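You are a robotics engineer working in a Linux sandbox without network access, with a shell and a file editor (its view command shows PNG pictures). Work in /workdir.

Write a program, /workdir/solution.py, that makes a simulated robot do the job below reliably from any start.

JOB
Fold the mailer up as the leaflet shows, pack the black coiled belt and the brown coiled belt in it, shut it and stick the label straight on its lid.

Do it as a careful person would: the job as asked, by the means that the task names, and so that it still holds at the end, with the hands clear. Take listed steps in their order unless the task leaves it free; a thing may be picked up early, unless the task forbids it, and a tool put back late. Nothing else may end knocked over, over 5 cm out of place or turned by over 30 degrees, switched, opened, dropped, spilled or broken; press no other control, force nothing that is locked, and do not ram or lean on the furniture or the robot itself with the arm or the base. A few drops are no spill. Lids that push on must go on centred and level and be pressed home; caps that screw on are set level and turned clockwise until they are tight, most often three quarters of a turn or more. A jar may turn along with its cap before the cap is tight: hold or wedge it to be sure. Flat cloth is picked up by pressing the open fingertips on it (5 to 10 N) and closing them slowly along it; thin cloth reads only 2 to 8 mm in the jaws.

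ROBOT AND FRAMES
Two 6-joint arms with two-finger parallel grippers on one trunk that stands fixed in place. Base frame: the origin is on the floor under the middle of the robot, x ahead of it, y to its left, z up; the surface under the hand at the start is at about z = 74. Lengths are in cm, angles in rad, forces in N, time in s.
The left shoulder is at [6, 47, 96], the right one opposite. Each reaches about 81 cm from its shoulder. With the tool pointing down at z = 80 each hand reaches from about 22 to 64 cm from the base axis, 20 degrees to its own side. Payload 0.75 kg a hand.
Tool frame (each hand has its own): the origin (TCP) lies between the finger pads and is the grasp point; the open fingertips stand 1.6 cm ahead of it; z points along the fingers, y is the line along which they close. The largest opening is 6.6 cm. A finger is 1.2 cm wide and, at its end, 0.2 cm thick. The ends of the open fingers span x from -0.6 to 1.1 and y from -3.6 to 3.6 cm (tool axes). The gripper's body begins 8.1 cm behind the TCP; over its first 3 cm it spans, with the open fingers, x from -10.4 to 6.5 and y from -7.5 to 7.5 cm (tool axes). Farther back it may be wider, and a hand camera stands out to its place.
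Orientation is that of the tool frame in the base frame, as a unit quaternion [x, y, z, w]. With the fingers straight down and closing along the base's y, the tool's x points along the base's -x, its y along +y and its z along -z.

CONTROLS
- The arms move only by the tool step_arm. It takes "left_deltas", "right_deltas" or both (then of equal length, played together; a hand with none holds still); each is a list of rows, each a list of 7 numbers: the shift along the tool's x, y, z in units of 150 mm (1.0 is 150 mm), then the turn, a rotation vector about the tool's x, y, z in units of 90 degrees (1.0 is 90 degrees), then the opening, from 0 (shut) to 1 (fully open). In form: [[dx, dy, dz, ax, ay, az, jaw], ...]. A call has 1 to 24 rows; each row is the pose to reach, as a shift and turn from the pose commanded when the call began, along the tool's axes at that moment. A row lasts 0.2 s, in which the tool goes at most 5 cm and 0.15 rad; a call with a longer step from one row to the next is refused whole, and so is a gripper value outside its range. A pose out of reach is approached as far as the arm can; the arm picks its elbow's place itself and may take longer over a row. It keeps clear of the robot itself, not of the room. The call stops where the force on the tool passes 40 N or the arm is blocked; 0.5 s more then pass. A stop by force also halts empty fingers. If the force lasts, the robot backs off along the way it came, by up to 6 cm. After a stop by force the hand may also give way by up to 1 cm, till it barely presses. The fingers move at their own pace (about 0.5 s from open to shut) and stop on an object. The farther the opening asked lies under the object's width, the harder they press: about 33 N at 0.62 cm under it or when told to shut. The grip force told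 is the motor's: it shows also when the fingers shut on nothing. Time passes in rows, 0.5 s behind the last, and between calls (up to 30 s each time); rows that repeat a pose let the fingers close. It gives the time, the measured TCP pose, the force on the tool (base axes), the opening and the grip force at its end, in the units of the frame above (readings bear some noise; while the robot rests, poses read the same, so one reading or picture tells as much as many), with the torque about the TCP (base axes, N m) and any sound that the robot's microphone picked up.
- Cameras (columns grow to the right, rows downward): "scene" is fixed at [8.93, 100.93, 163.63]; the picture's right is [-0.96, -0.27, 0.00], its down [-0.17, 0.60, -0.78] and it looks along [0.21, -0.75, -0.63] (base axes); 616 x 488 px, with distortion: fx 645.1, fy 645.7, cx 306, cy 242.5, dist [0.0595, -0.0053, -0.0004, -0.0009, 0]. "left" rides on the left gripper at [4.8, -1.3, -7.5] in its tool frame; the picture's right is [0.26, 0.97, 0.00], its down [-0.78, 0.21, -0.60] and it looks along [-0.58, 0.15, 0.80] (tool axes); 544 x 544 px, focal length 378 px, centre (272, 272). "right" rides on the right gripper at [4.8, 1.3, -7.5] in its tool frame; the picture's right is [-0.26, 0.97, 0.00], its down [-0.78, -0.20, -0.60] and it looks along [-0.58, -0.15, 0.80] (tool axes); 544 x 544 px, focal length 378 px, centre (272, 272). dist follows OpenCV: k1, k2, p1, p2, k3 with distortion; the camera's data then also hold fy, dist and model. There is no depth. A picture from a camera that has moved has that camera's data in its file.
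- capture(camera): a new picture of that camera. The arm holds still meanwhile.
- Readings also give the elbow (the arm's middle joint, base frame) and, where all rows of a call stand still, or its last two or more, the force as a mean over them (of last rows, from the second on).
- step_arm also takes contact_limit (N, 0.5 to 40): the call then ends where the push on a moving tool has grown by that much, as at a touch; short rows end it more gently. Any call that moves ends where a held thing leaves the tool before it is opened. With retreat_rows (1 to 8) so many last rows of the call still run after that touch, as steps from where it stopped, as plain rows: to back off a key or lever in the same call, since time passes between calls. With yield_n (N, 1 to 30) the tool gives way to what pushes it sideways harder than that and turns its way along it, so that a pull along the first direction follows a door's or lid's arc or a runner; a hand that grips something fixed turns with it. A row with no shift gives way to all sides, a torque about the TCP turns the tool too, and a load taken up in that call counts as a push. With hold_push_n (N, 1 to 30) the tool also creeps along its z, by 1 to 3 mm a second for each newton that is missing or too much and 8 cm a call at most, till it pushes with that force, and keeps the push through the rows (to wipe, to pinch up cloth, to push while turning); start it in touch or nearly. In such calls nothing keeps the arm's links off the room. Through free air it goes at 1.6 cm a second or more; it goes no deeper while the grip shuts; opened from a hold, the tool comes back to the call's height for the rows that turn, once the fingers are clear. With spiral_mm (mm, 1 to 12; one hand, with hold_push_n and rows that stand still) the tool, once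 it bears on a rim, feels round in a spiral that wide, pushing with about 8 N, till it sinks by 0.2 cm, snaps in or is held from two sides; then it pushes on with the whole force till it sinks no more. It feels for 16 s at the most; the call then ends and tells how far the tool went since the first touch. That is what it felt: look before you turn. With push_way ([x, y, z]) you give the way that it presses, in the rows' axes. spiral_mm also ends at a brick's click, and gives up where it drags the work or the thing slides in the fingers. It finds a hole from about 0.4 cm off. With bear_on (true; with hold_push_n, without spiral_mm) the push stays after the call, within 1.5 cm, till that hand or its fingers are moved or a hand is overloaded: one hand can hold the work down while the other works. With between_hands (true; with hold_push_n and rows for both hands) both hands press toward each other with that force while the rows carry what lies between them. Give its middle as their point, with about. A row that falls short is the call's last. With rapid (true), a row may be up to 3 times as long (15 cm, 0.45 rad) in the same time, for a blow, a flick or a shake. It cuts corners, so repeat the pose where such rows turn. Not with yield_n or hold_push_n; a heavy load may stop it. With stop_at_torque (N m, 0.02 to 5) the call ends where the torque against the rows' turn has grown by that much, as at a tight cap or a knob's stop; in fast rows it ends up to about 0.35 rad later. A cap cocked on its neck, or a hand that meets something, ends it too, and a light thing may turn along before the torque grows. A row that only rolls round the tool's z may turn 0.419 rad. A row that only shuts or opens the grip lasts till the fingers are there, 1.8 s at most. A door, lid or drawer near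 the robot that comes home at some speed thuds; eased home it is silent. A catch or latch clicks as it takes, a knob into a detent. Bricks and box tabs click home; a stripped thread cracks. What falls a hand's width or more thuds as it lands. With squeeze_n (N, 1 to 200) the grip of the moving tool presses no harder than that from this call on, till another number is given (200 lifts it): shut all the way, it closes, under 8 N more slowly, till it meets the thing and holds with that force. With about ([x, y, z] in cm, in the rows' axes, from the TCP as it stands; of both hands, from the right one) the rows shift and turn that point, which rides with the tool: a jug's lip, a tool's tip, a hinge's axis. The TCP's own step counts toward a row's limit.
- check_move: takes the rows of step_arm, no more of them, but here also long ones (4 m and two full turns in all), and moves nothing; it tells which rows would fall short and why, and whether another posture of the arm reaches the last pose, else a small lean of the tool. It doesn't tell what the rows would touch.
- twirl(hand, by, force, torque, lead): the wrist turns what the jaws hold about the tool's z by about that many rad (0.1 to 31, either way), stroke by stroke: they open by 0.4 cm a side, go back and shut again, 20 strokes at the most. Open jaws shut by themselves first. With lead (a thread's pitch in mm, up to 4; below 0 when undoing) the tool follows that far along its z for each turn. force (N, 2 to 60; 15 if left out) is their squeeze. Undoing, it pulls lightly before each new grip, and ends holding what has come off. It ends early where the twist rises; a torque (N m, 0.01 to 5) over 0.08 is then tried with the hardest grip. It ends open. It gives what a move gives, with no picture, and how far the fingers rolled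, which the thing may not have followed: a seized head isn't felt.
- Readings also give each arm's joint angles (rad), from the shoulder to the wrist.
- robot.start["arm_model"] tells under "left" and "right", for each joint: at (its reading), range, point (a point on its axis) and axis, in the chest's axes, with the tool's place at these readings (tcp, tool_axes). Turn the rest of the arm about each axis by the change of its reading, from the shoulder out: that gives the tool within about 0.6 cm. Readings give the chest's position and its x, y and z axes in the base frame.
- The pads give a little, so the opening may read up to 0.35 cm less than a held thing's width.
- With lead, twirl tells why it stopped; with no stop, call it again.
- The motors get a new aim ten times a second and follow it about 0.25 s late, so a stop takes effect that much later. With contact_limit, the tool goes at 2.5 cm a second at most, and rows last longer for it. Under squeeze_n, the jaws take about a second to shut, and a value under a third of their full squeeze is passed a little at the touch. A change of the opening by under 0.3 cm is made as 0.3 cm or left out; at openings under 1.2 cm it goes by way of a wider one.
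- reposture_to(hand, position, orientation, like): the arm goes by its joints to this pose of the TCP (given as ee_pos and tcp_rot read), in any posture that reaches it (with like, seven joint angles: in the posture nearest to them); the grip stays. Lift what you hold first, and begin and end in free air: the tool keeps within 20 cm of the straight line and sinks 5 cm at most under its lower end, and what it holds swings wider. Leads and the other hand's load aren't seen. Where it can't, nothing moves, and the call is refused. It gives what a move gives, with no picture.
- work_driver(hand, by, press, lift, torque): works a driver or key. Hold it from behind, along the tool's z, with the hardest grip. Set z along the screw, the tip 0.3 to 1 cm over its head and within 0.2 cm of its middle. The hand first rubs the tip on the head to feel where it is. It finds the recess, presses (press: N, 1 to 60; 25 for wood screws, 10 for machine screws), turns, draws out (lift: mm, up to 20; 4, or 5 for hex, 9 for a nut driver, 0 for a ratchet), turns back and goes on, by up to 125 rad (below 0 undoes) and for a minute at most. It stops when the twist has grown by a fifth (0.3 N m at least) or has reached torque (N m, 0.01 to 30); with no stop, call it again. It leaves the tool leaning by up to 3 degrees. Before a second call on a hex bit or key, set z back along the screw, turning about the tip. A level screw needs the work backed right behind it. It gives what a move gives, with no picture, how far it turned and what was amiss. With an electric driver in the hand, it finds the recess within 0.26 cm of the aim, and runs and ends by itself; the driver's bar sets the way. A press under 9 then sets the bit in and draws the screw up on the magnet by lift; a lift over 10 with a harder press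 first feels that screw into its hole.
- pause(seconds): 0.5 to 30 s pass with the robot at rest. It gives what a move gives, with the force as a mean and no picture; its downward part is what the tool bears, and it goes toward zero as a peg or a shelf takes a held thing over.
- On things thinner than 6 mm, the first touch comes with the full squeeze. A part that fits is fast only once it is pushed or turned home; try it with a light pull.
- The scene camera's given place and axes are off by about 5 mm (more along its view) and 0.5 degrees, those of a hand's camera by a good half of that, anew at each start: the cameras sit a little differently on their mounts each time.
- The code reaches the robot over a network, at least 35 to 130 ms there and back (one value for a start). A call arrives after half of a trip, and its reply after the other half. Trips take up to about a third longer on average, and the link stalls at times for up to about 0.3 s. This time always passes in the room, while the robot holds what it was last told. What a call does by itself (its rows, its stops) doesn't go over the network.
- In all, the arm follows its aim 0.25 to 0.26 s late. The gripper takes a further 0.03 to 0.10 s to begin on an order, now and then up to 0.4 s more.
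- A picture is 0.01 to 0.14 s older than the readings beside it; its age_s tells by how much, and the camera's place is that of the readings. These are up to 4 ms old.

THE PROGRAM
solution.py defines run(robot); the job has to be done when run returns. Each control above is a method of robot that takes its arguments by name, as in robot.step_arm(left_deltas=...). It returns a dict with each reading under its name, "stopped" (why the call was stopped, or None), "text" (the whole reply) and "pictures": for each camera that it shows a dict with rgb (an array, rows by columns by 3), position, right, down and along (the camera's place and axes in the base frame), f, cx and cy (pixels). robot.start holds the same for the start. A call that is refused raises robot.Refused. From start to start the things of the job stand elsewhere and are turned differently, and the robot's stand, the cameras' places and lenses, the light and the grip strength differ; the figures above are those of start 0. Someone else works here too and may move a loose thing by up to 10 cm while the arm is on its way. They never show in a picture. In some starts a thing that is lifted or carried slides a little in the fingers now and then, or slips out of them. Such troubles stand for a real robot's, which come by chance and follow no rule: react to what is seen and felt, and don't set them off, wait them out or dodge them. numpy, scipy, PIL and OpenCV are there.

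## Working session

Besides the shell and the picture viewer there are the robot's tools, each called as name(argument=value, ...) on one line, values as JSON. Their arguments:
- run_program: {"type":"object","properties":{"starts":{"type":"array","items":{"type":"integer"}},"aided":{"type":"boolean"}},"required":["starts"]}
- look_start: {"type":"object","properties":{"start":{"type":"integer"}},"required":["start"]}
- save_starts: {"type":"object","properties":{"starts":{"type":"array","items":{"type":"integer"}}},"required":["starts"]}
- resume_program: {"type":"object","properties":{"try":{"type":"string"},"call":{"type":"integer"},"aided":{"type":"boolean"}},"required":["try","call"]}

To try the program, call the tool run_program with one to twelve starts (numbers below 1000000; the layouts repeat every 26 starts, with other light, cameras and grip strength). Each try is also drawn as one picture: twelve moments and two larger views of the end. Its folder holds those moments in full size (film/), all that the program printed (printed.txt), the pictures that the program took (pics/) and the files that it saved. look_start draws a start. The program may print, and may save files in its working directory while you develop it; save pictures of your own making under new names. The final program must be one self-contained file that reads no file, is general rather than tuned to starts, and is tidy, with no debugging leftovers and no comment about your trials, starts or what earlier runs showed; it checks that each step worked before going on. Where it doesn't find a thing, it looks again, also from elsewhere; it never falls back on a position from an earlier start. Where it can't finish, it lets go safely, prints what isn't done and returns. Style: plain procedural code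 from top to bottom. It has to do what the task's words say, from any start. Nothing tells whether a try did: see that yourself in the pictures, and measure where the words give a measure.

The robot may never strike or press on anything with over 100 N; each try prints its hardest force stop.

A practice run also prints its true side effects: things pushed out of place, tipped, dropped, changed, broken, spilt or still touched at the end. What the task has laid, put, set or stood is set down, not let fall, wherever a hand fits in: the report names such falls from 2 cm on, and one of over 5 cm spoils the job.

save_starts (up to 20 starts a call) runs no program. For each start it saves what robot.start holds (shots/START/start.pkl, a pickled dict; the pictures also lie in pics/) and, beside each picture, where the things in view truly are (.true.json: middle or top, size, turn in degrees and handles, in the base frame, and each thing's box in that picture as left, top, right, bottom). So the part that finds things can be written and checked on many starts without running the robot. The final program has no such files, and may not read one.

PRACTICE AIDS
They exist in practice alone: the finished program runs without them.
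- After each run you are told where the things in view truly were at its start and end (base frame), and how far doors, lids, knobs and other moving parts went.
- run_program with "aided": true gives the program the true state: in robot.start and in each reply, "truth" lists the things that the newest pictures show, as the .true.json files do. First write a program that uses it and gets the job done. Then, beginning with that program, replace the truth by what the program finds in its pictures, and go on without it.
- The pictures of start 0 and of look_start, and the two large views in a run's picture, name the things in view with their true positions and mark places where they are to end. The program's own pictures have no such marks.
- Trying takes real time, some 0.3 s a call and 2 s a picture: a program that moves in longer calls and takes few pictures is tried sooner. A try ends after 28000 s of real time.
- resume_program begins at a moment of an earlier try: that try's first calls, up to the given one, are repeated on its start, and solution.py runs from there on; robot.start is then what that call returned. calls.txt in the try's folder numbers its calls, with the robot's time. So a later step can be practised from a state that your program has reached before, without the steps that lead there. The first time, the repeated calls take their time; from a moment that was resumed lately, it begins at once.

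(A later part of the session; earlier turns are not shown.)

```bash
cd /workdir; cat src/g_fold.py src/h_pack.py
```

```text
# ---------------------------------------------------------------- the long walls

def ear_grip(h, x, slant):
    return pinched(h, 'back ear', [x, 10.05, CARD / 2], frame([-sin(slant), -cos(slant), 0], -Z))


def hold_back_wall(h):
    hold(h, [7.6, 3, CARD], leaning(0, 30, 0), 28)


def pick_up_back_wall(h):
    """Get the flat back ear between the fingers and lift the wall by it."""
    if angle(h, 'back ear') < 8:
        pry(h, [7.6, 8.48], Y, 4.57, 1, 45, 12 + 2 * S['effort'])
    scoop(h, [7.4, 8.48], Y, 4.57, 1, 35, 3.0, side=-35)
    expect(h, {'back ear': 55})
    move(step=1.2, rest=2, **{h: ear_grip(h, 7.4, 35)({})})
    S[h]['holds'] = 'pinch'
    release(OTHER[h])
    park(OTHER[h])
    bend(h, [{'back': 45, 'back ear': 32}, {'back': 75, 'back ear': 18}], ear_grip(h, 7.4, 35))


def crease_back_wall(h):
    """Bend the wall so far that it stays half up, which leaves room for a hand over the floor."""
    bend(h, [{'back': 104, 'back ear': 13}], ear_grip(h, 7.4, 35))
    wait(10)
    bend(h, [{'back': 64, 'back ear': 25}], ear_grip(h, 7.4, 35))
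    let_go(h, 0.6)
    expect(h, {'back': 54, 'back ear': 32})


def raise_back_wall():
    h = 'left'
    if 'rehearsal' not in S or S['rehearsal']['sliding']:
        h = min(HANDS, key=lambda h: best_place([(hold_back_wall, OTHER[h]), (pick_up_back_wall, h)])[0] - 0.5 * SIDE[h])
    make_room((hold_back_wall, OTHER[h]), (pick_up_back_wall, h))
    hold_back_wall(OTHER[h])
    pick_up_back_wall(h)
    make_room((crease_back_wall, h), rounds=1)
    crease_back_wall(h)
    observe(h)


def hold_for_front_wall(h):
    hold(h, [3.5, 7, CARD], leaning(0, 38, 40), 28)


def pry_front_wall(h):
    pry(h, [-5.15, -2.6], -X, 5.85, -1, 66, 18 + S['effort'])
    expect(h, {'front': 25})


def overfold_front_wall(h):
    """Push the wall far past upright, so that it springs back to upright."""
    R, rest = pitched(-X, 20, -1, -8), angle(h, 'front')

    def pushing(fold, force=1):
        a = fold['front']
        point = spot(h, 'front', [-5.15 - np.interp(a, [8, 30, 60], [5.6, 5.0, 4.5]), -2.2, -0.1], fold)
        return at(h, point, R, 0.5, -1, force * a / 25 * axes(h, 'front', fold)[:, 2])
    if rest < 40:
        level = touch_down(h, [-11.9, -2.2, 0], R, 0.5, -1)
        move(step=0.4, **{h: at(h, [-10.8, -2.2, level], R, 0.5, -1, -3 * Z)})
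    else:
        travel(h, drawn_back(pushing({'front': rest - 20}), 3))
    expect(h, {'front': 8 if rest < 40 else rest - 20})
    bend(h, [{'front': a} for a in (30, 60, 90, 150 + 2 * S['effort']) if a > rest - 20], pushing, step=0.8)
    wait(10)
    bend(h, [{'front': 100}, {'front': 74}], lambda fold: pushing(fold, 0))
    expect(h, {'front': 86})
    lift_off(h, 4)


def stand_front_wall(h):
    do(h, hold_for_front_wall, pry_front_wall, lambda: angle(h, 'front') > 7)
    do(h, hold_for_front_wall, overfold_front_wall, lambda: angle(h, 'front') > 78)
    release(OTHER[h])


def overfold_back_wall(h):
    grip = ear_grip(h, 8.4, 30)
    pinch(h, grip({}), 0.45, 5.5)
    halfway = {'back': 120, 'back ear': -45}
    bend(h, [{'back': 90, 'back ear': -12}, halfway, {'back': 154 + 3 * S['effort'], 'back ear': -68}], grip)
    wait(10)
    bend(h, [halfway, {'back': 88, 'back ear': -15}], grip)
    let_go(h, 0.3)
    expect(h, {'back': 82, 'back ear': -8})


def hold_side_flap(h):
    hold(h, [0, 17, CARD], leaning(-8, 25, 90), 24)


def stand_back_wall(h):
    do(h, hold_side_flap, overfold_back_wall, lambda: angle(h, 'back') > 75)
    release(OTHER[h])


# ---------------------------------------------------------------- the side walls

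def fold_ear(h, wall):
    name, out = wall + ' ear', 1 if wall == 'back' else -1

    def pushing(fold):
        a = fold[name]
        point = [out * np.interp(a, [30, 120], [6.3, 7.0]), np.interp(a, [0, 90], [12.1, 11.8]), -0.6]
        R = leaning(np.interp(a, [60, 120], [-4, -17 * out]), 48, 35)
        return at(h, spot(h, name, point, fold) + np.clip(a / 150, 0, 0.5) * Z, R)
    start = {name: angle(h, name) - 18}
    behind = pushing(start)._replace(p=pushing(start).p + out * box_axes()[:, 0])
    travel(h, drawn_back(behind, 5))
    move(**{h: behind})
    expect(h, start)
    bend(h, [{name: 60}, {name: 160 + 3 * S['effort']}], pushing, step=1)
    wait(8)
    bend(h, [{name: 72}], pushing)
    expect(h, {name: 88})
    let_go(h, 0.0)


def fold_ears(h):
    for wall in ('back', 'front'):
        if angle(h, wall + ' ear') < 76:
            fold_ear(h, wall)


def right_front_wall(h):
    def pushing(fold):
        return at(h, spot(h, 'front', [-8.6, 7.2, -0.5], fold), leaning(-12, 50, 35))
    start = {'front': angle(h, 'front') - 14}
    travel(h, drawn_back(pushing(start), 5))
    move(**{h: pushing(start)})
    expect(h, start)
    bend(h, [{'front': 99}], pushing, step=0.6)
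    wait(3 + 8 * S['effort'])
    bend(h, [{'front': 70}], pushing)
    expect(h, {'front': 86})
    let_go(h, 0.0, 8)


def right_back_wall(h):
    def pushing(fold, aside=0):
        return at(h, spot(h, 'wing', [17.5, 10.3 + aside, -0.5], fold), leaning(15, 35, 105))
    start = {'back': angle(h, 'back') - 9}
    travel(h, pushing(start, 5))
    move(**{h: pushing(start)})
    expect(h, start)
    bend(h, [{'back': 94, 'lid': 10}], pushing, step=0.8)
    wait(1 + 8 * S['effort'])
    bend(h, [{'back': 76, 'lid': 0}], pushing)
    move(**{h: pushing({}, 6)})
    expect(h, {'back': 84})


def lift_side_wall(h):
    """Pry the flat side flap up by its end and lift it so that its creases stay bent."""
    def lifting(fold):
        d = np.interp(fold['outer'] + fold['top'], [40, 100], [3.4, 1.4])
        return at(h, spot(h, 'inner', [-2.2, 15.4 + d, -0.1], fold), pitched(Y, 40, 1, fold['outer'] / 7), 1.0, 1,
                  np.interp(fold['top'], [10, 30], [0, 5]) * axes(h, 'inner', fold)[:, 2])
    if spot(h, 'inner', [0, 20.8, 0], {})[2] < 1.5:
        pry(h, [-2.2, 15.4], Y, 5.4, 1, 50, 15 + S['effort'])
    scoop(h, [-2.2, 15.4], Y, 5.4, 1, 40, 2.0)
    expect(h, {'outer': 0, 'top': 0, 'inner': 50})
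    bend(h, [{'outer': 40, 'top': 8, 'inner': 20}, {'outer': 90, 'top': 15, 'inner': 22}, {'top': 45, 'inner': 28},
             {'top': 88, 'inner': 30}], lifting, step=1)
    wait(5)
    bend(h, [{'outer': 85, 'top': 50, 'inner': 15}, {'outer': 35, 'top': 40, 'inner': 10}], lifting)
    let_go(h, 1.0, 7)
    expect(h, {'outer': 48, 'top': 55, 'inner': 15})


def roll_side_wall(h):
    """Roll the flap over the ears with one finger, and close the other on the outer wall once it is below its top."""
    R = leaning(-8, 0, -90)

    def rolling(fold, beyond=GAP):
        facing = fold['outer'] + fold['top'] + fold['inner']
        point = spot(h, 'inner', [-1, 15.4 + np.interp(facing, [140, 203, 230], [2.6, 3.2, 3.9]), -0.1], fold)
        return at(h, point, R, min(1, (8.8 + beyond - point[1]) / GAP), 1, np.interp(facing, [170, 200], [0, -3]) * Z)
    first = {'outer': angle(h, 'outer') - 12, 'top': angle(h, 'top'), 'inner': angle(h, 'inner')}
    travel(h, rolling(first)._replace(p=rolling(first).p + 1.5 * SIDE[h] * box_axes()[:, 1]))
    expect(h, first)
    over = {'outer': 91, 'top': 88, 'inner': 24}
    bend(h, [{'outer': 92, 'top': 65, 'inner': 22}, over], rolling, step=1)
    note('over', tip(h, 1))
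    if tip(h, 1)[2] > 5.4:
        move(**{h: S[h]['goal']._replace(push=-7 * Z)})
    move(step=0.4, rest=1, **{h: [rolling(over, beyond) for beyond in (2.5, 1.8, 1.1, 0.4)]})
    note('closed', tip(h, 1))
    bend(h, [{'outer': 90, 'top': 86, 'inner': 76}], lambda fold: rolling(fold, 0.4), step=1)
    expect(h, {'top': 90, 'inner': 90})
    latch_side_wall(h, R)
    let_go(h, 0.4, 7)


def latch_side_wall(h, R):
    """Squeeze the double wall and draw it down till its tab clicks."""
    def astride(z, jaw=0.0, push=0):
        return at(h, [-1, 8.48 - 0.85 * jaw, z], R, jaw, push=-push * Z)
    clicks = S['clicks']
    for level in (2.3, 1.8, 1.4):
        move(step=0.4, rest=2, **{h: [astride(level - 0.2, 0.33), astride(level + 0.2)]})
        note('squeezed', gap(h), tip(h))
        if gap(h) < 1.15 or 'rehearsal' in S:
            break
    for squeeze in (9, 18, 28, 32) if 0.6 < gap(h) < 1.15 and tip(h)[2] < 4 else ():
        move(rest=4, options=dict(squeeze_n=squeeze), **{h: astride(level + 0.2)})
        move(step=0.25, **{h: [astride(z, push=5 + 0.6 * squeeze) for z in (level, level - 0.6)]})
        note('drawn', gap(h), tip(h))
        move(options=dict(squeeze_n=200), **{h: [astride(level - 0.4, 0.2), astride(level + 0.2, 0.2)]})
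        if S['clicks'] > clicks:
            return S['locked'].add(h)


def press_side_wall(h):
    R, clicks = leaning(-8, 0, -45), S['clicks']
    travel(h, at(h, [-1, 8.35, 9], R))
    move(step=0.5, **{h: [at(h, [-1, 8.35, 6.3], R), at(h, [-1, 8.35, 6.2], R, push=-(26 + 3 * S['effort']) * Z)]})
    lift_off(h)
    if S['clicks'] > clicks or S['effort'] > 1 or 'rehearsal' in S:
        S['locked'].add(h)


def side_stands(h):
    return angle(h, 'outer') > 80 and angle(h, 'top') + angle(h, 'inner') > 165


def hold_for_side(h):
    if h in S['locked']:
        grip_side_wall(h)
    else:
        hold(h, [-0.8, 7, CARD], leaning(-10, 42, 103), 26)


def build_side(h):
    second = OTHER[h] in S['locked']
    if second:
        take_over(OTHER[h])
    if not side_stands(h):
        do(h, hold_for_side, fold_ears, lambda: min(angle(h, 'front ear'), angle(h, 'back ear')) > 75)
        do(h, hold_for_side, right_front_wall, lambda: second or angle(h, 'front') > 83 - 1.5 * S['effort'])
        do(h, hold_for_side, right_back_wall, lambda: second or angle(h, 'back') > 83 - 1.5 * S['effort'])
        do(h, hold_for_side, lift_side_wall, lambda: angle(h, 'outer') > 35 and angle(h, 'top') > 33,
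           roll_side_wall, press_side_wall)
        do(h, hold_for_side, roll_side_wall, lambda: side_stands(h))
    do(h, hold_for_side, press_side_wall, lambda: h in S['locked'] and side_stands(h))


# ---------------------------------------------------------------- the lid's flaps

def fold_tuck_flap(h):
    """Bend the flap so that it rests short of square and will spring against the front wall."""
    grip = pinched(h, 'tuck', [23.2, 4.9, CARD / 2], frame([-sin(20), -cos(20), 0], Z))
    pinch(h, grip({}), 0.6, 5.5)
    bend(h, [{'tuck': 60, 'lid': -8}, {'tuck': 120 + 5 * S['effort'], 'lid': -15}], grip)
    wait(5)
    bend(h, [{'tuck': 70, 'lid': -5}], grip)
    let_go(h, 0.4, 6)


def fold_wing(h):
    def pushing(fold):
        a = fold['wing']
        point = [15.6, np.interp(a, [40, 100], [11.8, 11.4]), np.interp(a, [0, 40, 130], [-0.6, 0, -0.5])]
        lid = angle(h, 'lid') + 6 * cos(a) * np.clip(a / 30, 0, 1)
        return at(h, spot(h, 'wing', point, {**fold, 'lid': lid}), leaning(np.interp(a, [30, 130], [5, -22]), 55, 35),
                  push=np.interp(a, [0, 30], [0, 3]) * axes(h, 'wing', fold)[:, 2])
    start = {'wing': angle(h, 'wing') - 20}
    travel(h, drawn_back(pushing(start), 4))
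    move(**{h: pushing(start)})
    expect(h, start)
    bend(h, [{'wing': 60}, {'wing': 165 + 3 * S['effort']}], pushing, step=1)
    wait(8)
    bend(h, [{'wing': 70}], pushing)
    expect(h, {'wing': 96})
    let_go(h, 0.0)


def fold_lid_flaps(h):
    take_over(OTHER[h])
    do(h, grip_side_wall, fold_tuck_flap, lambda: angle(h, 'tuck') > 52)
    do(h, grip_side_wall, fold_wing, lambda: angle(h, 'wing') > 86)


# ---------------------------------------------------------------- the belts

GRASP_LEAN, GRASP_HEIGHT = 25, 0.8


def grasp_pose(place, heading, jaw):
    """The fingers on either side of a belt on the table, the wrist leaning away from the heading."""
    ahead = np.array([cos(heading), sin(heading), 0])
    R = frame(ahead * sin(GRASP_LEAN) - Z * cos(GRASP_LEAN), np.cross(ahead, Z))
    return Pose(np.array([*place, TABLE + GRASP_HEIGHT]) + 0.25 * ahead - R @ tip_in_tool(jaw, 0), R, jaw)


def best_grasp(h, places, buckle=None):
    """The cost and the heading of the best grasp that suits all these places and keeps off the buckle."""
    measure, choices = crowding(h), []
    for heading in range(-180, 180, 10):
        poses = [raised(grasp_pose(place, heading, 1.0), z) for place in places for z in (2, 6, 12)]
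        off_buckle = 0 if buckle is None else 15 * sin(heading - buckle) ** 4 + sin(heading - buckle) ** 2
        ease = lack(min(slack(h, pose.p, pose.R) for pose in poses), 0.4)
        choices.append((measure(poses).sum() + off_buckle + 10 * ease, heading))
    return min(choices)


def measure_belt(view, place):
    """Where a belt lies exactly, if it is near a place, else None."""
    outward = np.array([[cos(a), sin(a), 0] for a in range(0, 360, 8)])
    far = outward[:, :2] @ (place - view['place'][:2]) > 0
    rim = BELT_RADIUS * outward + np.where(far, BELT_HEIGHT, 0.2)[:, None] * Z
    shift, shows = fit_outline([view], rim, -outward, [*place, TABLE], np.eye(3), (2, 2, 0, 0))
    return place + shift[:2] if shows > 0.55 else None


def find_buckle(view, place):
    """The way in which a belt's buckle, a straight bar beside the coil, points."""
    bar = np.stack([*np.meshgrid(np.arange(2.68, 3.2, 0.06), np.arange(-1.2, 1.3, 0.1)), np.full((25, 9), 1.6)], -1)

    def contrast(shape, heading):
        strips = sample(view['grey'], project(view, placed(shape, [*place, np.radians(heading)])))
        return abs(np.median(np.diff(np.log(strips + 15), axis=1), 0)).sum()
    arc = bar - bar[..., 1:2] ** 2 / (2 * BELT_RADIUS) * X
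    return max(range(0, 360, 3), key=lambda heading: contrast(bar, heading) - 0.4 * contrast(arc, heading))


def sight_belt(h, colour):
    """Find a belt afresh from nearby, else from farther off, else anywhere.  Returns where its buckle points."""
    was = S['belts'][colour]
    for distance in (28, 42, None):
        target = np.array([*was, TABLE + BELT_HEIGHT])
        views = [watch(h, target, np.array([-0.1, 0, 1]), distance)] if distance else overview(S['effort'])
        found = find_belts(views).get(colour)
        if found is not None:
            place = measure_belt(views[0], found) if distance == 28 else None
            S['belts'][colour] = found if place is None else place
            if place is None or np.linalg.norm(place - was) > 4:
                raise Trouble(f'the {colour} belt has moved')
            return find_buckle(views[0], place)
    raise Trouble(f'the {colour} belt is nowhere to be seen')


def holds_belt(h):
    return 4.5 < gap(h) < 6


def pick_up_belt(h, colour, *later):
    """Take a belt across its round sides; the grasp also has to suit the later places.  Returns its heading."""
    buckle = sight_belt(h, colour)
    map_room(without=[colour])
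    heading = best_grasp(h, [S['belts'][colour], *later], buckle)[1]
    travel(h, raised(grasp_pose(S['belts'][colour], heading, 1.0), 7))
    place = measure_belt(look(h), S['belts'][colour])
    if place is None:
        raise Trouble(f'the {colour} belt has moved')
    move(step=1, **{h: [raised(grasp_pose(place, heading, 1.0), z) for z in (3, 0)]})
    move(rest=3, **{h: grasp_pose(place, heading, 0.65)})
    S[h].update(holds='belt', took=S[h]['goal'])
    if not holds_belt(h):
        raise Trouble(f'missed the {colour} belt')
    move(step=1, **{h: raised(S[h]['goal'], 3.5)})
    return heading


def set_down_belt(h, pose):
    if not holds_belt(h):
        raise Trouble('a belt has slipped from the fingers')
    move(step=0.5, **{h: pose})
    move(rest=2, **{h: pose._replace(jaw=gap(h) / GAP + 0.14)})
    S[h]['holds'] = None


def put_back_belt(h):
    """Set a belt down where it was taken, if the hand still has it."""
    if holds_belt(h):
        travel(h, raised(S[h]['took'], 3.5))
        set_down_belt(h, S[h]['took'])
    S[h]['holds'] = None
    move(**{h: S[h]['goal']._replace(jaw=max(S[h]['goal'].jaw, 0.9))})


def hand_for(places):
    """The hand that can best carry a belt between these places."""
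    return min(HANDS, key=lambda h: best_grasp(h, places)[0] + (h == 'right'))


def parking_place(colour, busy):
    """The nearest place for a belt that is well reached and well clear of the busy area and of everything else."""
    map_room(without=[colour])
    here = S['belts'][colour]
    h, places = hand_for([here]), np.vstack([[*here, TABLE], MAP[::4, ::4].reshape(-1, 3)])
    depth = places[:, :2] @ S['edge'][0] - S['edge'][1]
    costs = (lack(busy.query(places[:, :2])[0], 6.5) + lack(room_gap(places), 7.5) + lack(depth, 8)
             + lack(48, abs(places[:, 1])) + 0.02 * np.linalg.norm(places[:, :2] - here, axis=1) + lack(places[:, 0], 28))
    costs[1:] += 4 + 100 * lack(slack(h, places[1:] + 3 * Z, DOWN), 0.3)
    best = min(np.argsort(costs)[:12], key=lambda k: costs[k] + best_grasp(h, [here, places[k, :2]])[0])
    map_room()
    return places[best, :2]


def move_belt(colour, place):
    map_room(without=[colour])
    h = hand_for([S['belts'][colour], place])
    end = grasp_pose(place, pick_up_belt(h, colour, place), 0.65)
    travel(h, raised(end, 3.5))
    set_down_belt(h, end)
    S['belts'][colour] = place
    lift_off(h, 6)
    map_room()
    park(h)


def busy_area():
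    """All that the mailer and the hands will sweep close to the table if the belts to be packed are out of the way."""
    map_room(without=TO_PACK)
    need = rehearse([(fold_first_corner,), (fold_the_rest,), (make_room_to_finish,), (shut_mailer, 'left')], sliding=True)
    points = np.vstack([mailer_points(), *need['card'], *(hand_points(pose) for h in HANDS for pose in need[h][::2])])
    map_room()
    return cKDTree(undersides([points[points[:, 2] < TABLE + BELT_HEIGHT + 1.2]])[:, :2])


def packing_pose(h, y):
    """A belt rests on the floor, so far to the left; the hand keeps in front of the wings."""
    y = y * SIDE[h]
    return at(h, [1.3, y, CARD + GRASP_HEIGHT + 0.3], leaning(-GRASP_LEAN - 1, -2.9 * y, -90), 0.65)


def lower_into_mailer(h, y):
    pose = packing_pose(h, y)
    travel(h, raised(drawn_back(pose, 6), 3))
    move(step=1, **{h: [drawn_back(pose, 6), drawn_back(pose, 1.5)]})


def belts_inside(view):
    """The belts that a picture shows in the open mailer, each with how far to the left it lies."""
    ring = np.array([[r * cos(a), r * sin(a), CARD + BELT_HEIGHT] for a in range(0, 360, 15) for r in (1.2, 2.1)])
    places = np.mgrid[-2.5:2.6:0.5, -5.5:5.6:0.25, :1].reshape(3, -1).T
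    rings = placed(places[:, None] + ring, S['box'])
    red, green, blue = np.log(sample_rgb(view, project(view, rings)) + 1).transpose(2, 0, 1)
    hues = {'black': red - blue < 0.25, 'brown': red - green > 0.11 + 0.66 * (green - blue)}
    shares = {colour: (hue * (steepness(view, rings) > 0)).mean(1) for colour, hue in hues.items()}
    note('shares', {colour: round(share.max(), 2) for colour, share in shares.items()})
    return {colour: places[share.argmax(), 1] for colour, share in shares.items() if share.max() > 0.7}


def look_inside(h):
    S['inside'] = belts_inside(observe(h)[0])
    note('inside', S['inside'])
    park(h)


def pack_belt(colour):
    if S['effort']:
        look_inside('left')
    if colour not in S['inside']:
        h = hand_for([S['belts'][colour]])
        first = next(iter(S['inside'].values()), -3.1 * SIDE[h])
        y = -np.copysign(np.clip(6.2 - abs(first), 3.1, 4.2), first)
        pick_up_belt(h, colour)
        lower_into_mailer(h, y)
        set_down_belt(h, packing_pose(h, y))
        out = drawn_back(S[h]['goal'], 6)
        move(step=1, **{h: [out, raised(out, 2)]})
        look_inside(h)
```

```bash
cd /workdir; cat src/i_shut.py src/y_main.py src/z_dev.py dev/full.py
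```

```text
# ---------------------------------------------------------------- the lid

LID_TOP = 6.25


def crease_lid(h):
    """Push the lid most of the way down, so that it stays half shut."""
    def pushing(fold, force=3):
        push = np.interp(fold['lid'], [0, 30], [0, force]) * axes(h, 'lid', fold)[:, 2]
        return at(h, spot(h, 'lid', [19.2, 1, -0.5], fold), pitched(X, np.interp(fold['lid'], [0, 60], [12, 0]), 1, 18),
                  push=push)
    start = {'lid': angle(h, 'lid') - 9}
    travel(h, raised(pushing(start, 0), 5))
    move(**{h: pushing(start, 0)})
    expect(h, start)
    bend(h, [{'lid': 35}, {'lid': 72 + 3 * S['effort']}], pushing, step=1)
    wait(4)
    bend(h, [{'lid': 24}], lambda fold: pushing(fold, 0))
    lift_off(h, 4)
    expect(h, {'lid': 36})


def tuck_in(h):
    """Set the fingers astride the lid's end, bend the tuck flap between them and steer it in behind the front wall."""
    def on_lid(fold, lean, jaw, push):
        return at(h, spot(h, 'lid', [18.0, 1, -0.05], fold), pitched(X, lean, 1, 18), jaw, 1, push)

    def astride(fold):
        way = spot(h, 'lid', [18.0, 1, -0.05], fold) - spot(h, 'tuck', [23.8, 1, -0.05], fold)
        return on_lid(fold, -np.degrees(np.arctan2(way[2], way[0])), np.linalg.norm(way) / GAP,
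                      np.interp(fold['tuck'], [75, 115], [0, 3]) * X)

    def pressing(fold):
        return on_lid(fold, np.interp(fold['lid'], [70, 80], [-30, 0]), np.interp(fold['lid'], [70, 80], [0.6, 0.8]), -5 * Z)
    travel(h, drawn_back(astride(bent(h, {})), 4))
    move(step=0.8, **{h: astride(bent(h, {}))})
    bend(h, [{'lid': 49, 'tuck': angle(h, 'tuck') + 8}], astride, step=0.5)
    bend(h, [{'lid': 51, 'tuck': 116 + 3 * S['effort']}], astride, step=0.5)
    bend(h, [{'lid': 70, 'tuck': 112}], astride, step=0.5)
    bend(h, [{'lid': 88, 'tuck': 90}], pressing, step=0.8)
    lift_off(h, 4)
    expect(h, {'left wing': 90, 'right wing': 90})


def press_lid(h):
    hold(h, [-3.3, 2, LID_TOP], leaning(10, 30, 0), 15 + 4 * S['effort'])
    expect(h, {'lid': 90})
    lift_off(h)


def hold_for_lid(h):
    hold(h, [0, 8.1, LID_TOP], leaning(-10, 41, 90), 20)


def shut_mailer(h):
    do(h, hold_for_lid, crease_lid, lambda: angle(h, 'lid') > 27)
    do(h, hold_for_lid, tuck_in, lambda: angle(h, 'lid') > 68 and angle(h, 'lid') + angle(h, 'tuck') > 172)
    release(OTHER[h])
    press_lid(h)
    observe(h)


# ---------------------------------------------------------------- the label

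LABEL_PLACE = np.array([0.0, -2.0, LID_TOP + 0.05])


def fit_label(views, middle, axes, ranges):
    """The shift and twist, within ranges, at which pictures show the label; None if they do not."""
    rim, outward = along_outline(LABEL, 0.5, 1)
    offset, shows = fit_outline(views, rim * [1, 1, 0], outward, middle, axes, ranges)
    note('label', offset * [1, 1, 1, 57.3], shows)
    return offset if shows > 0.5 else None


def sight_label(h):
    """Find the label on its feeder afresh from nearby, else anywhere."""
    middle, axes = np.array([*S['label'][:2], TABLE + FEEDER_HEIGHT]), rot(2, S['label'][2])
    offset = fit_label([watch(h, middle, np.array([-0.1, 0, 1]), 24)], middle, axes, (2.4, 2.4, 0, 0.2))
    if offset is None:
        found = find_label(overview(S['effort']))
        S['label'] = S['label'] if found is None else found
        raise Trouble('the label is not where it was')
    S['label'] = S['label'] + [*(axes @ offset[:3])[:2], offset[3]]


def peeling_way(pitch, side):
    """Poses that run the lower finger under the label's free end, lift it, pinch it and peel the label up."""
    u = rot(2, S['label'][2])[:, 0]
    R, end = pitched(-u, pitch, 1, side), np.array([*S['label'][:2], TABLE + FEEDER_HEIGHT]) - 4 * u
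    under, wide = end + 1.4 * (sin(pitch) * u - cos(pitch) * Z) - 0.6 * Z, (1.4 * cos(pitch) + 1.7) / sin(pitch) / GAP
    held = end + (2.35 - 1.1 * sin(pitch)) * u + 0.8 * cos(pitch) * Z
    way = [(under - 3 * R[:, 2], wide), (under, wide), (under + 1.5 * Z + 0.1 * u, wide), (held, 0.3), (held, 0.0),
           (held + 7 * ((1 - sin(pitch)) * u + cos(pitch) * Z), 0.0)]
    return [Pose(point - R @ tip_in_tool(jaw, 1), R, jaw) for point, jaw in way]


def peeling_lean():
    """How far the hand best leans back and to one side as it takes the label."""
    def cost(lean):
        way = peeling_way(*lean)
        return (strain('right', *stacked(way)).max() + cramp(hand_gap(hand_points(way[0])).min(), 1.2)
                + ((lean[0] - 52) / 25) ** 2 + ((lean[1] - 5) / 40) ** 2)
    return min(((pitch, side) for pitch in range(36, 57, 4) for side in range(-35, 36, 5)), key=cost)


def peel_label(h):
    """Take the label so that it stands straight out of the fingers."""
    sight_label(h)
    map_room()
    S['peeled'] = peeling_lean()
    note('lean', S['peeled'])
    first, *way, last = peeling_way(*S['peeled'])
    travel(h, first)
    move(step=0.5, rest=2, **{h: way})
    S[h]['holds'] = 'label'
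    move(step=0.5, **{h: last})
    move(step=1, **{h: raised(last, 4)})


def put_back_label(h):
    *_, held, last = peeling_way(*S['peeled'])
    travel(h, last)
    move(step=0.5, **{h: held})
    let_go(h, 0.3)


def sight_held_label(h):
    """Look at the mailer and at the label that the other hand holds over it; returns the label's offset."""
    middle = LABEL_PLACE + [0.45, 0, 4.35]
    views = [watch(h, to_base(middle), box_axes() @ way, 24) for way in ([0.3, 0.75, 0.6], [0.35, 0.35, 0.87])]
    track(views)
    offset = fit_label(views, to_base(middle), box_axes() @ rot(1, np.radians(35)), (2, 2, 1.2, 0.5))
    if offset is None:
        S[OTHER[h]]['holds'] = None
        raise Trouble('the label is not in the fingers')
    return offset


def lay_label(h):
    """Set the label's far end on the lid and lower the rest; the other hand holds it while the fingers slip out."""
    R, far = pitched(-X, 60, -1, -(S.get('peeled') or peeling_lean())[1]), mirror(h) @ LABEL_PLACE + 4.1 * X
    along = across = twist = 0

    def laying(a, up=0, jaw=0, back=0):
        slope = rot(1, np.radians(a))
        untwist = slope @ rot(2, -twist) @ slope.T
        point = far - 4 * slope[:, 0] - untwist @ slope @ [2.8 + along, across, 0]
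        return at(h, point + up * Z - back * X, untwist @ R, jaw, -1)
    travel(h, laying(30, 2.5))
    if 'rehearsal' not in S:
        along, across, _, twist = sight_held_label(OTHER[h]) * [1, SIDE[h], 1, SIDE[h]]
    move(step=0.4, **{h: [laying(30, 2.5), laying(30, -0.1), laying(20), laying(12), laying(6)]})
    hold(OTHER[h], LABEL_PLACE + 2.5 * X, leaning(10, 38, 0), 10)
    move(rest=1, **{h: laying(6, 0, 0.25)})
    S[h]['holds'], S['laid'] = None, True
    move(step=0.4, **{h: [laying(6, 0, 0.25, 1.5), laying(6, 0.8, 0.25, 3.5), laying(6, 3, 0.25, 4.5)]})
    release(OTHER[h])
    park(h)


def press_label(h):
    for x in (3, 0, -3):
        point = mirror(h) @ LABEL_PLACE + x * X
        level = touch_down(h, point, leaning(0, 0), 0.55)
        move(rest=3, **{h: at(h, [*point[:2], level], leaning(0, 0), 0.55, push=-10 * Z)})
        lift_off(h)


def stick_label():
    if not S['laid']:
        if S['right']['holds'] != 'label':
            observe('right')
            peel_label('right')
        lay_label('right')
    press_label('left')
    offset = fit_label(observe('left'), to_base(LABEL_PLACE - 0.15 * Z), box_axes(), (2, 2, 0, 0.3))
    if offset is None or abs(offset[3]) > 0.15:
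        raise Trouble('the label does not lie straight on the lid')
    S['stuck'] = True


# ---------------------------------------------------------------- the job

TO_PACK = ('black', 'brown')


def clear_hands():
    """Let go of the mailer and of a belt, and draw both hands back."""
    for h in HANDS:
        for _ in range(3):
            try:
                release(h)
                move(step=1.5, options=dict(squeeze_n=200), **{h: drawn_back(S[h]['goal'], 5)})
                park(h)
                break
            except (Trouble, S['robot'].Refused) as trouble:
                print(f'Backing off: {trouble}')


def recover():
    """After a mishap, draw back and look at the mailer afresh from both sides."""
    clear_hands()
    for h in HANDS[::-1]:
        if 'room' in S and not S[h]['holds']:
            try:
                observe(h)
                park(h)
            except (Trouble, S['robot'].Refused) as trouble:
                print(f'Looking again: {trouble}')
                clear_hands()


def ensure(what, done, step, *args):
    """Try a step, harder each time, until it is seen to be done."""
    for S['effort'] in (0, 1, 2, 3, 3, 3):
        if done():
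            return
        try:
            step(*args)
        except (Trouble, S['robot'].Refused) as trouble:
            print(f'Trying to {what}: {trouble}')
            recover()
    if not done():
        raise Trouble('could not ' + what)


def look_around():
    move(step=4, left=park_pose('left'), right=park_pose('right'))
    start = [view_of(name, pic) for name, pic in S['robot'].start['pictures'].items()]
    S['box'] = find_blank(overview(S['effort']) if S['effort'] else start)
    if S['box'] is None:
        raise Trouble('the flat mailer is not seen')
    if not survey(calibrate() + overview(S['effort'])):
        raise Trouble('the label or a belt is not seen')
    map_room()


def get_ready():
    ensure('find the things', lambda: 'room' in S, look_around)
    busy = busy_area()
    for colour in sorted(TO_PACK, key=lambda colour: -busy.query(S['belts'][colour])[0]):
        place = parking_place(colour, busy)
        ensure(f'put the {colour} belt aside', lambda: np.linalg.norm(S['belts'][colour] - place) < 1
               or busy.query(S['belts'][colour])[0] > 4.2, move_belt, colour, place)
    observe('left')


def lock_side(h):
    ensure(f'lock the {h} wall', lambda: h in S['locked'] and side_stands(h), build_side, h)


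def fold_first_corner():
    ensure('raise the back wall', lambda: S['fold']['back'] > 35, raise_back_wall)
    ensure('stand the front wall up', lambda: S['fold']['front'] > 78, stand_front_wall, 'left')
    ensure('stand the back wall up', lambda: S['fold']['back'] > 75, stand_back_wall, 'left')
    lock_side('left')


def fold_the_rest():
    lock_side('right')
    for h in HANDS[::-1]:
        ensure(f'fold the {h} wing', lambda: angle(h, 'tuck') > 52 and angle(h, 'wing') > 86, fold_lid_flaps, h)


def fold_mailer():
    fold_first_corner()
    fold_the_rest()


def make_room_to_finish():
    take_over('right')
    make_room((release, 'right'), (lower_into_mailer, 'left', 3.1), (lower_into_mailer, 'left', -3.1),
              (shut_mailer, 'left'), (lay_label, 'right'), (press_label, 'left'))
    release('right')
    park('right')
    observe('left')
    S['placed'] = True


def pack_belts():
    ensure('make room for packing', lambda: 'placed' in S, make_room_to_finish)
    for colour in TO_PACK:
        ensure(f'pack the {colour} belt', lambda: colour in S['inside'], pack_belt, colour)


def shut_lid():
    ensure('shut the lid', lambda: S['fold']['lid'] > 86 and S['fold']['tuck'] > 75, shut_mailer, 'left')


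def label_lid():
    ensure('stick the label on', lambda: S['stuck'], stick_label)


def run(robot):
    begin(robot)
    steps = [('finding the things', get_ready), ('folding the mailer', fold_mailer), ('packing the belts', pack_belts),
             ('shutting the lid', shut_lid), ('sticking the label on', label_lid)]
    try:
        while steps:
            steps[0][1]()
            steps.pop(0)
    except (Trouble, robot.Refused) as trouble:
        print(f'Giving up: {trouble}.  Not done: {", ".join(what for what, _ in steps)}.')
        if S['right']['holds'] == 'label':
            put_back_label('right')
    clear_hands()




# ================================================================ development hooks
import pickle, sys, copy
np.set_printoptions(precision=2, suppress=True, linewidth=160)
LOG, MOVES, WARNED = [], [], {}
NAMES = {'front': 'front wall', 'back': 'back wall', 'lid': 'lid', 'tuck': 'tuck flap'}
for _h in HANDS:
    NAMES.update({_h + ' ' + a: _h + ' ' + b for a, b in (('front ear', 'front ear'), ('back ear', 'back ear'), ('wing', 'lid wing'), ('outer', 'outer wall'), ('top', 'wall top'), ('inner', 'inner wall'))})
def dry(): return 'DRY' in globals()
_PLAIN = {'do', 'fold_first_corner', 'fold_the_rest', 'lock_side', 'note', 'peek', 'watch', 'track', 'make_room', 'place_cost', 'best_place', 'rehearse', 'move', 'send', 'go_on', 'look', 'tag', 'warn', 'run', '<module>', 'ensure', '<lambda>', '<listcomp>', '<dictcomp>', 'capture', 'step_arm', 'pause', 'check_path', 'bend', 'check_fold', 'observe', '_note', 'main'}
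def tag(n=2):
    f = sys._getframe(1); names = []
    while f:
        if f.f_globals is globals() and f.f_code.co_name not in _PLAIN and not f.f_code.co_name.startswith('_'): names.append(f.f_code.co_name)
        f = f.f_back
    return '/'.join(names[:n][::-1])
def warn(kind, who, level=0, *rest):
    key = (kind, who[:1], tag(3).replace('fold_mailer/', ''))
    if key not in WARNED or level < WARNED[key][0]: WARNED[key] = (level, *rest)
class Spy:
    def __init__(s, robot): s.r = robot; s.start = robot.start; s.Refused = robot.Refused; s.n = 0; s.last = None
    def _note(s, reply):
        s.n += 1; s.last = reply
        if reply.get('truth'): S['truth'] = reply['truth']
        for k in reply if 'time_s' in reply and not dry() else ():
            if k not in s.start and not any(w in k for w in ('mean force', 'joints allow', 'truth', 'stops so far')):
                print('  **', tag(), 't=%.0f' % reply['time_s'], k[:32], ':', str(reply[k])[:70])
        return reply
    def capture(s, **k): return s._note(s.r.capture(**k))
    def step_arm(s, **k): return s._note(s.r.step_arm(**k))
    def pause(s, **k): return s._note(s.r.pause(**k))
_begin, _look, _send = begin, look, send
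def begin(robot): _begin(Spy(robot))
def look(name):
    view = _look(name); reply = S['robot'].last
    if not dry():
        LOG.append(dict(name=name, jpg=cv2.imencode('.jpg', reply['pictures'][name]['rgb'], [cv2.IMWRITE_JPEG_QUALITY, 96, cv2.IMWRITE_JPEG_SAMPLING_FACTOR, cv2.IMWRITE_JPEG_SAMPLING_FACTOR_444])[1], pic={k: v for k, v in reply['pictures'][name].items() if k != 'rgb'},
                    view={k: v for k, v in view.items() if k not in ('rgb', 'grey', 'warm', 'other hand')}, fold=dict(S['fold']), white=S['white'][name], call=S['robot'].n,
                    truth=reply.get('truth'), box=np.array(S.get('box', [0, 0, 0])), tag=tag(3), t=S['reply']['time_s'], hands={h: (*true_pose(h), gap(h) / GAP) for h in HANDS}))
    return view
def send(paths, options):
    if dry() and 'check_path' in globals():
        for h, path in paths.items(): check_path(h, path)
    out = _send(paths, options); reply = S['reply']
    MOVES.append({h: dict(sent=S[h]['sent'], read=read_pose(h), F=reply[h+'_contact_force'], gap=gap(h), goal=tuple(S[h]['goal']), true=true_pose(h), stopped=out[0], tag=tag(3), t=reply['time_s'], moved=h in paths, box=np.array(S.get('box', [0, 0, 0])), call=S['robot'].n) for h in HANDS})
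    return out
def T():
    return {t['name']: t for t in S.get('truth') or S['robot'].start.get('truth') or []}
def now(name):
    return T().get('mailer ' + NAMES[name], {}).get('now', np.nan)
def true_box():
    m = T()['mailer']; return np.array([*m['centre'][:2], np.radians(m['yaw'] + 90)])
def short(n): return ''.join(w[0] for w in n.split()) if ' ' in n else n
def force(h):
    return mirror(h) @ box_axes().T @ np.array(S['reply'][h + '_contact_force'])
def save_state(name):
    d = {k: ({a: ('Pose', tuple(b)) if isinstance(b, Pose) else b for a, b in v.items()} if k in HANDS else v) for k, v in S.items() if k not in ('robot', 'reply', 'room')}
    d['calls'] = S['robot'].n
    pickle.dump(d, open(name + '.pkl', 'wb'))
def load_state(path):
    S.update(pickle.load(open(path, 'rb')))
    S['robot'].n = S.pop('calls')
    for h in HANDS:
        S[h] = {a: Pose(*b[1]) if isinstance(b, tuple) and isinstance(b[0], str) else b for a, b in S[h].items()}
        S[h]['goal'] = Pose(*S[h]['goal'])
    for k, v in dict(inside={}, tries={}, laid=False, stuck=False).items(): S.setdefault(k, v)
    if 'leaflet' in S: map_room()
def resume(robot, path):
    spy = Spy(robot); spy.start = {**spy.start, **robot.pause(seconds=0.5)}; _begin(spy); load_state(path)
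def dump():
    if not dry(): pickle.dump(LOG, open('log.pkl', 'wb')); pickle.dump(MOVES, open('moves.pkl', 'wb'))
def real(): return 'rehearsal' not in S
def note(*a):
    if real() and (not dry() or a[0] == 'drag'): print('  >>' if dry() else '   ', tag(), *[round(float(x), 2) if isinstance(x, (float, np.floating)) else x for x in a])
def truth_of(entries):
    seen = {}
    for e in entries:
        for t in e['truth'] or []:
            if t['name'] != 'coiled belt': seen[t['name']] = t
    fold = {n: seen['mailer ' + k]['now'] for n, k in NAMES.items() if 'mailer ' + k in seen}
    m = seen.get('mailer')
    return fold, m and np.array([*m['centre'][:2], np.radians(m['yaw'] + 90)]), m and m['tilt'], seen
def fold_text(f): return ' '.join('%s=%.0f' % (short(n), a) for n, a in f.items() if abs(a) > 0.9)
def peek(what, h):
    if real() and not dry() and AIDED():
        look(h); f, b, tilt, _ = truth_of(LOG[-1:]); g = S[h]['goal']
        print('    peek', what, fold_text({n: a for n, a in f.items() if n.split()[-1] in PEEK and n.split()[0] != OTHER[h]}), 'F', force(h), 'gap', gap(h), 'off', mirror(h) @ (to_box(true_pose(h)[0]) - to_box(g.p)))
PEEK = ['lid', 'tuck', 'front', 'back', 'outer', 'top', 'inner', 'ear']
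def AIDED(): return bool(S.get('truth') or S['robot'].start.get('truth'))
_track, _measure_belt, _calibrate, _best_place = track, measure_belt, calibrate, best_place
def calibrate():
    views = _calibrate()
    if AIDED(): S['gauge'] = S['box'] - truth_of(LOG)[1]
    return views
def track(views):
    if dry(): return True
    before, old = dict(S['fold']), S['box']
    for e in LOG[-len(views):]: e['group'] = S['robot'].n; e['locked'] = set(S['locked'])
    ok = _track(views)
    text = '' if S['agreement'] > 0.25 else ' AGREE %.2f' % S['agreement']
    if AIDED():
        f, b, tilt, _ = truth_of(LOG[-len(views):])
        if b is not None:
            b = b + S['gauge']; b[2] = old[2] + wrap(b[2] - old[2]); d = (S['box'] - b) * [1, 1, 57.3]
            if max(abs(d) / [0.4, 0.4, 1.5]) > 1: text += ' BOXERR %s' % np.round(d, 1)
        text += ''.join(' ERR:%s=%.0f/%.0f' % (short(n), S['fold'][n], a) for n, a in f.items() if abs(S['fold'][n] - a) > 9)
        if tilt: text += ' tilt %s' % tilt
    d = (S['box'] - old) * [1, 1, 57.3]
    print('%s t=%.0f #%d %s|' % (tag(), S['reply']['time_s'], S['robot'].n, 'moved %s ' % np.round(d, 1) if max(abs(d) / [0.5, 0.5, 1.8]) > 1 else ''), ' '.join('%s=%.0f' % (short(n), a) for n, a in S['fold'].items() if abs(a - before[n]) > 4), text)
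    if 'peeled' in S and AIDED() and 'label' in truth_of(LOG[-2:])[3]:
        t = truth_of(LOG[-2:])[3]['label']; print('    label', to_box(np.array(t['centre']) + [*S['gauge'][:2], 0]), round(t['yaw'] + 90 - np.degrees(S['box'][2])), t['tilt'], t['foot_top_z'])
    save_state('s%d' % S['robot'].n)
    return ok
def measure_belt(view, place):
    if dry(): return place
    LOG[-1]['belt'] = place
    return _measure_belt(view, place)
def best_place(steps, later=()):
    c, new = _best_place(steps, later)
    if real() and later and (new is not S['box'] or c > 0.5): print('  >>', steps[-1][0].__name__, *[s[1:] for s in steps[-1:]], np.round(new * [1, 1, 57.3], 1) if new is not S['box'] else 'stay', round(c, 2))
    return c, new
_out = open('out.txt', 'w') if __name__ != '__main__' else None
def print(*a, **k):
    import builtins; builtins.print(*a, **k, file=_out, flush=True)
_run = run
def run(robot):
    try: _run(robot)
    except Trouble as e: print('TROUBLE', e)
    finally: dump()
```

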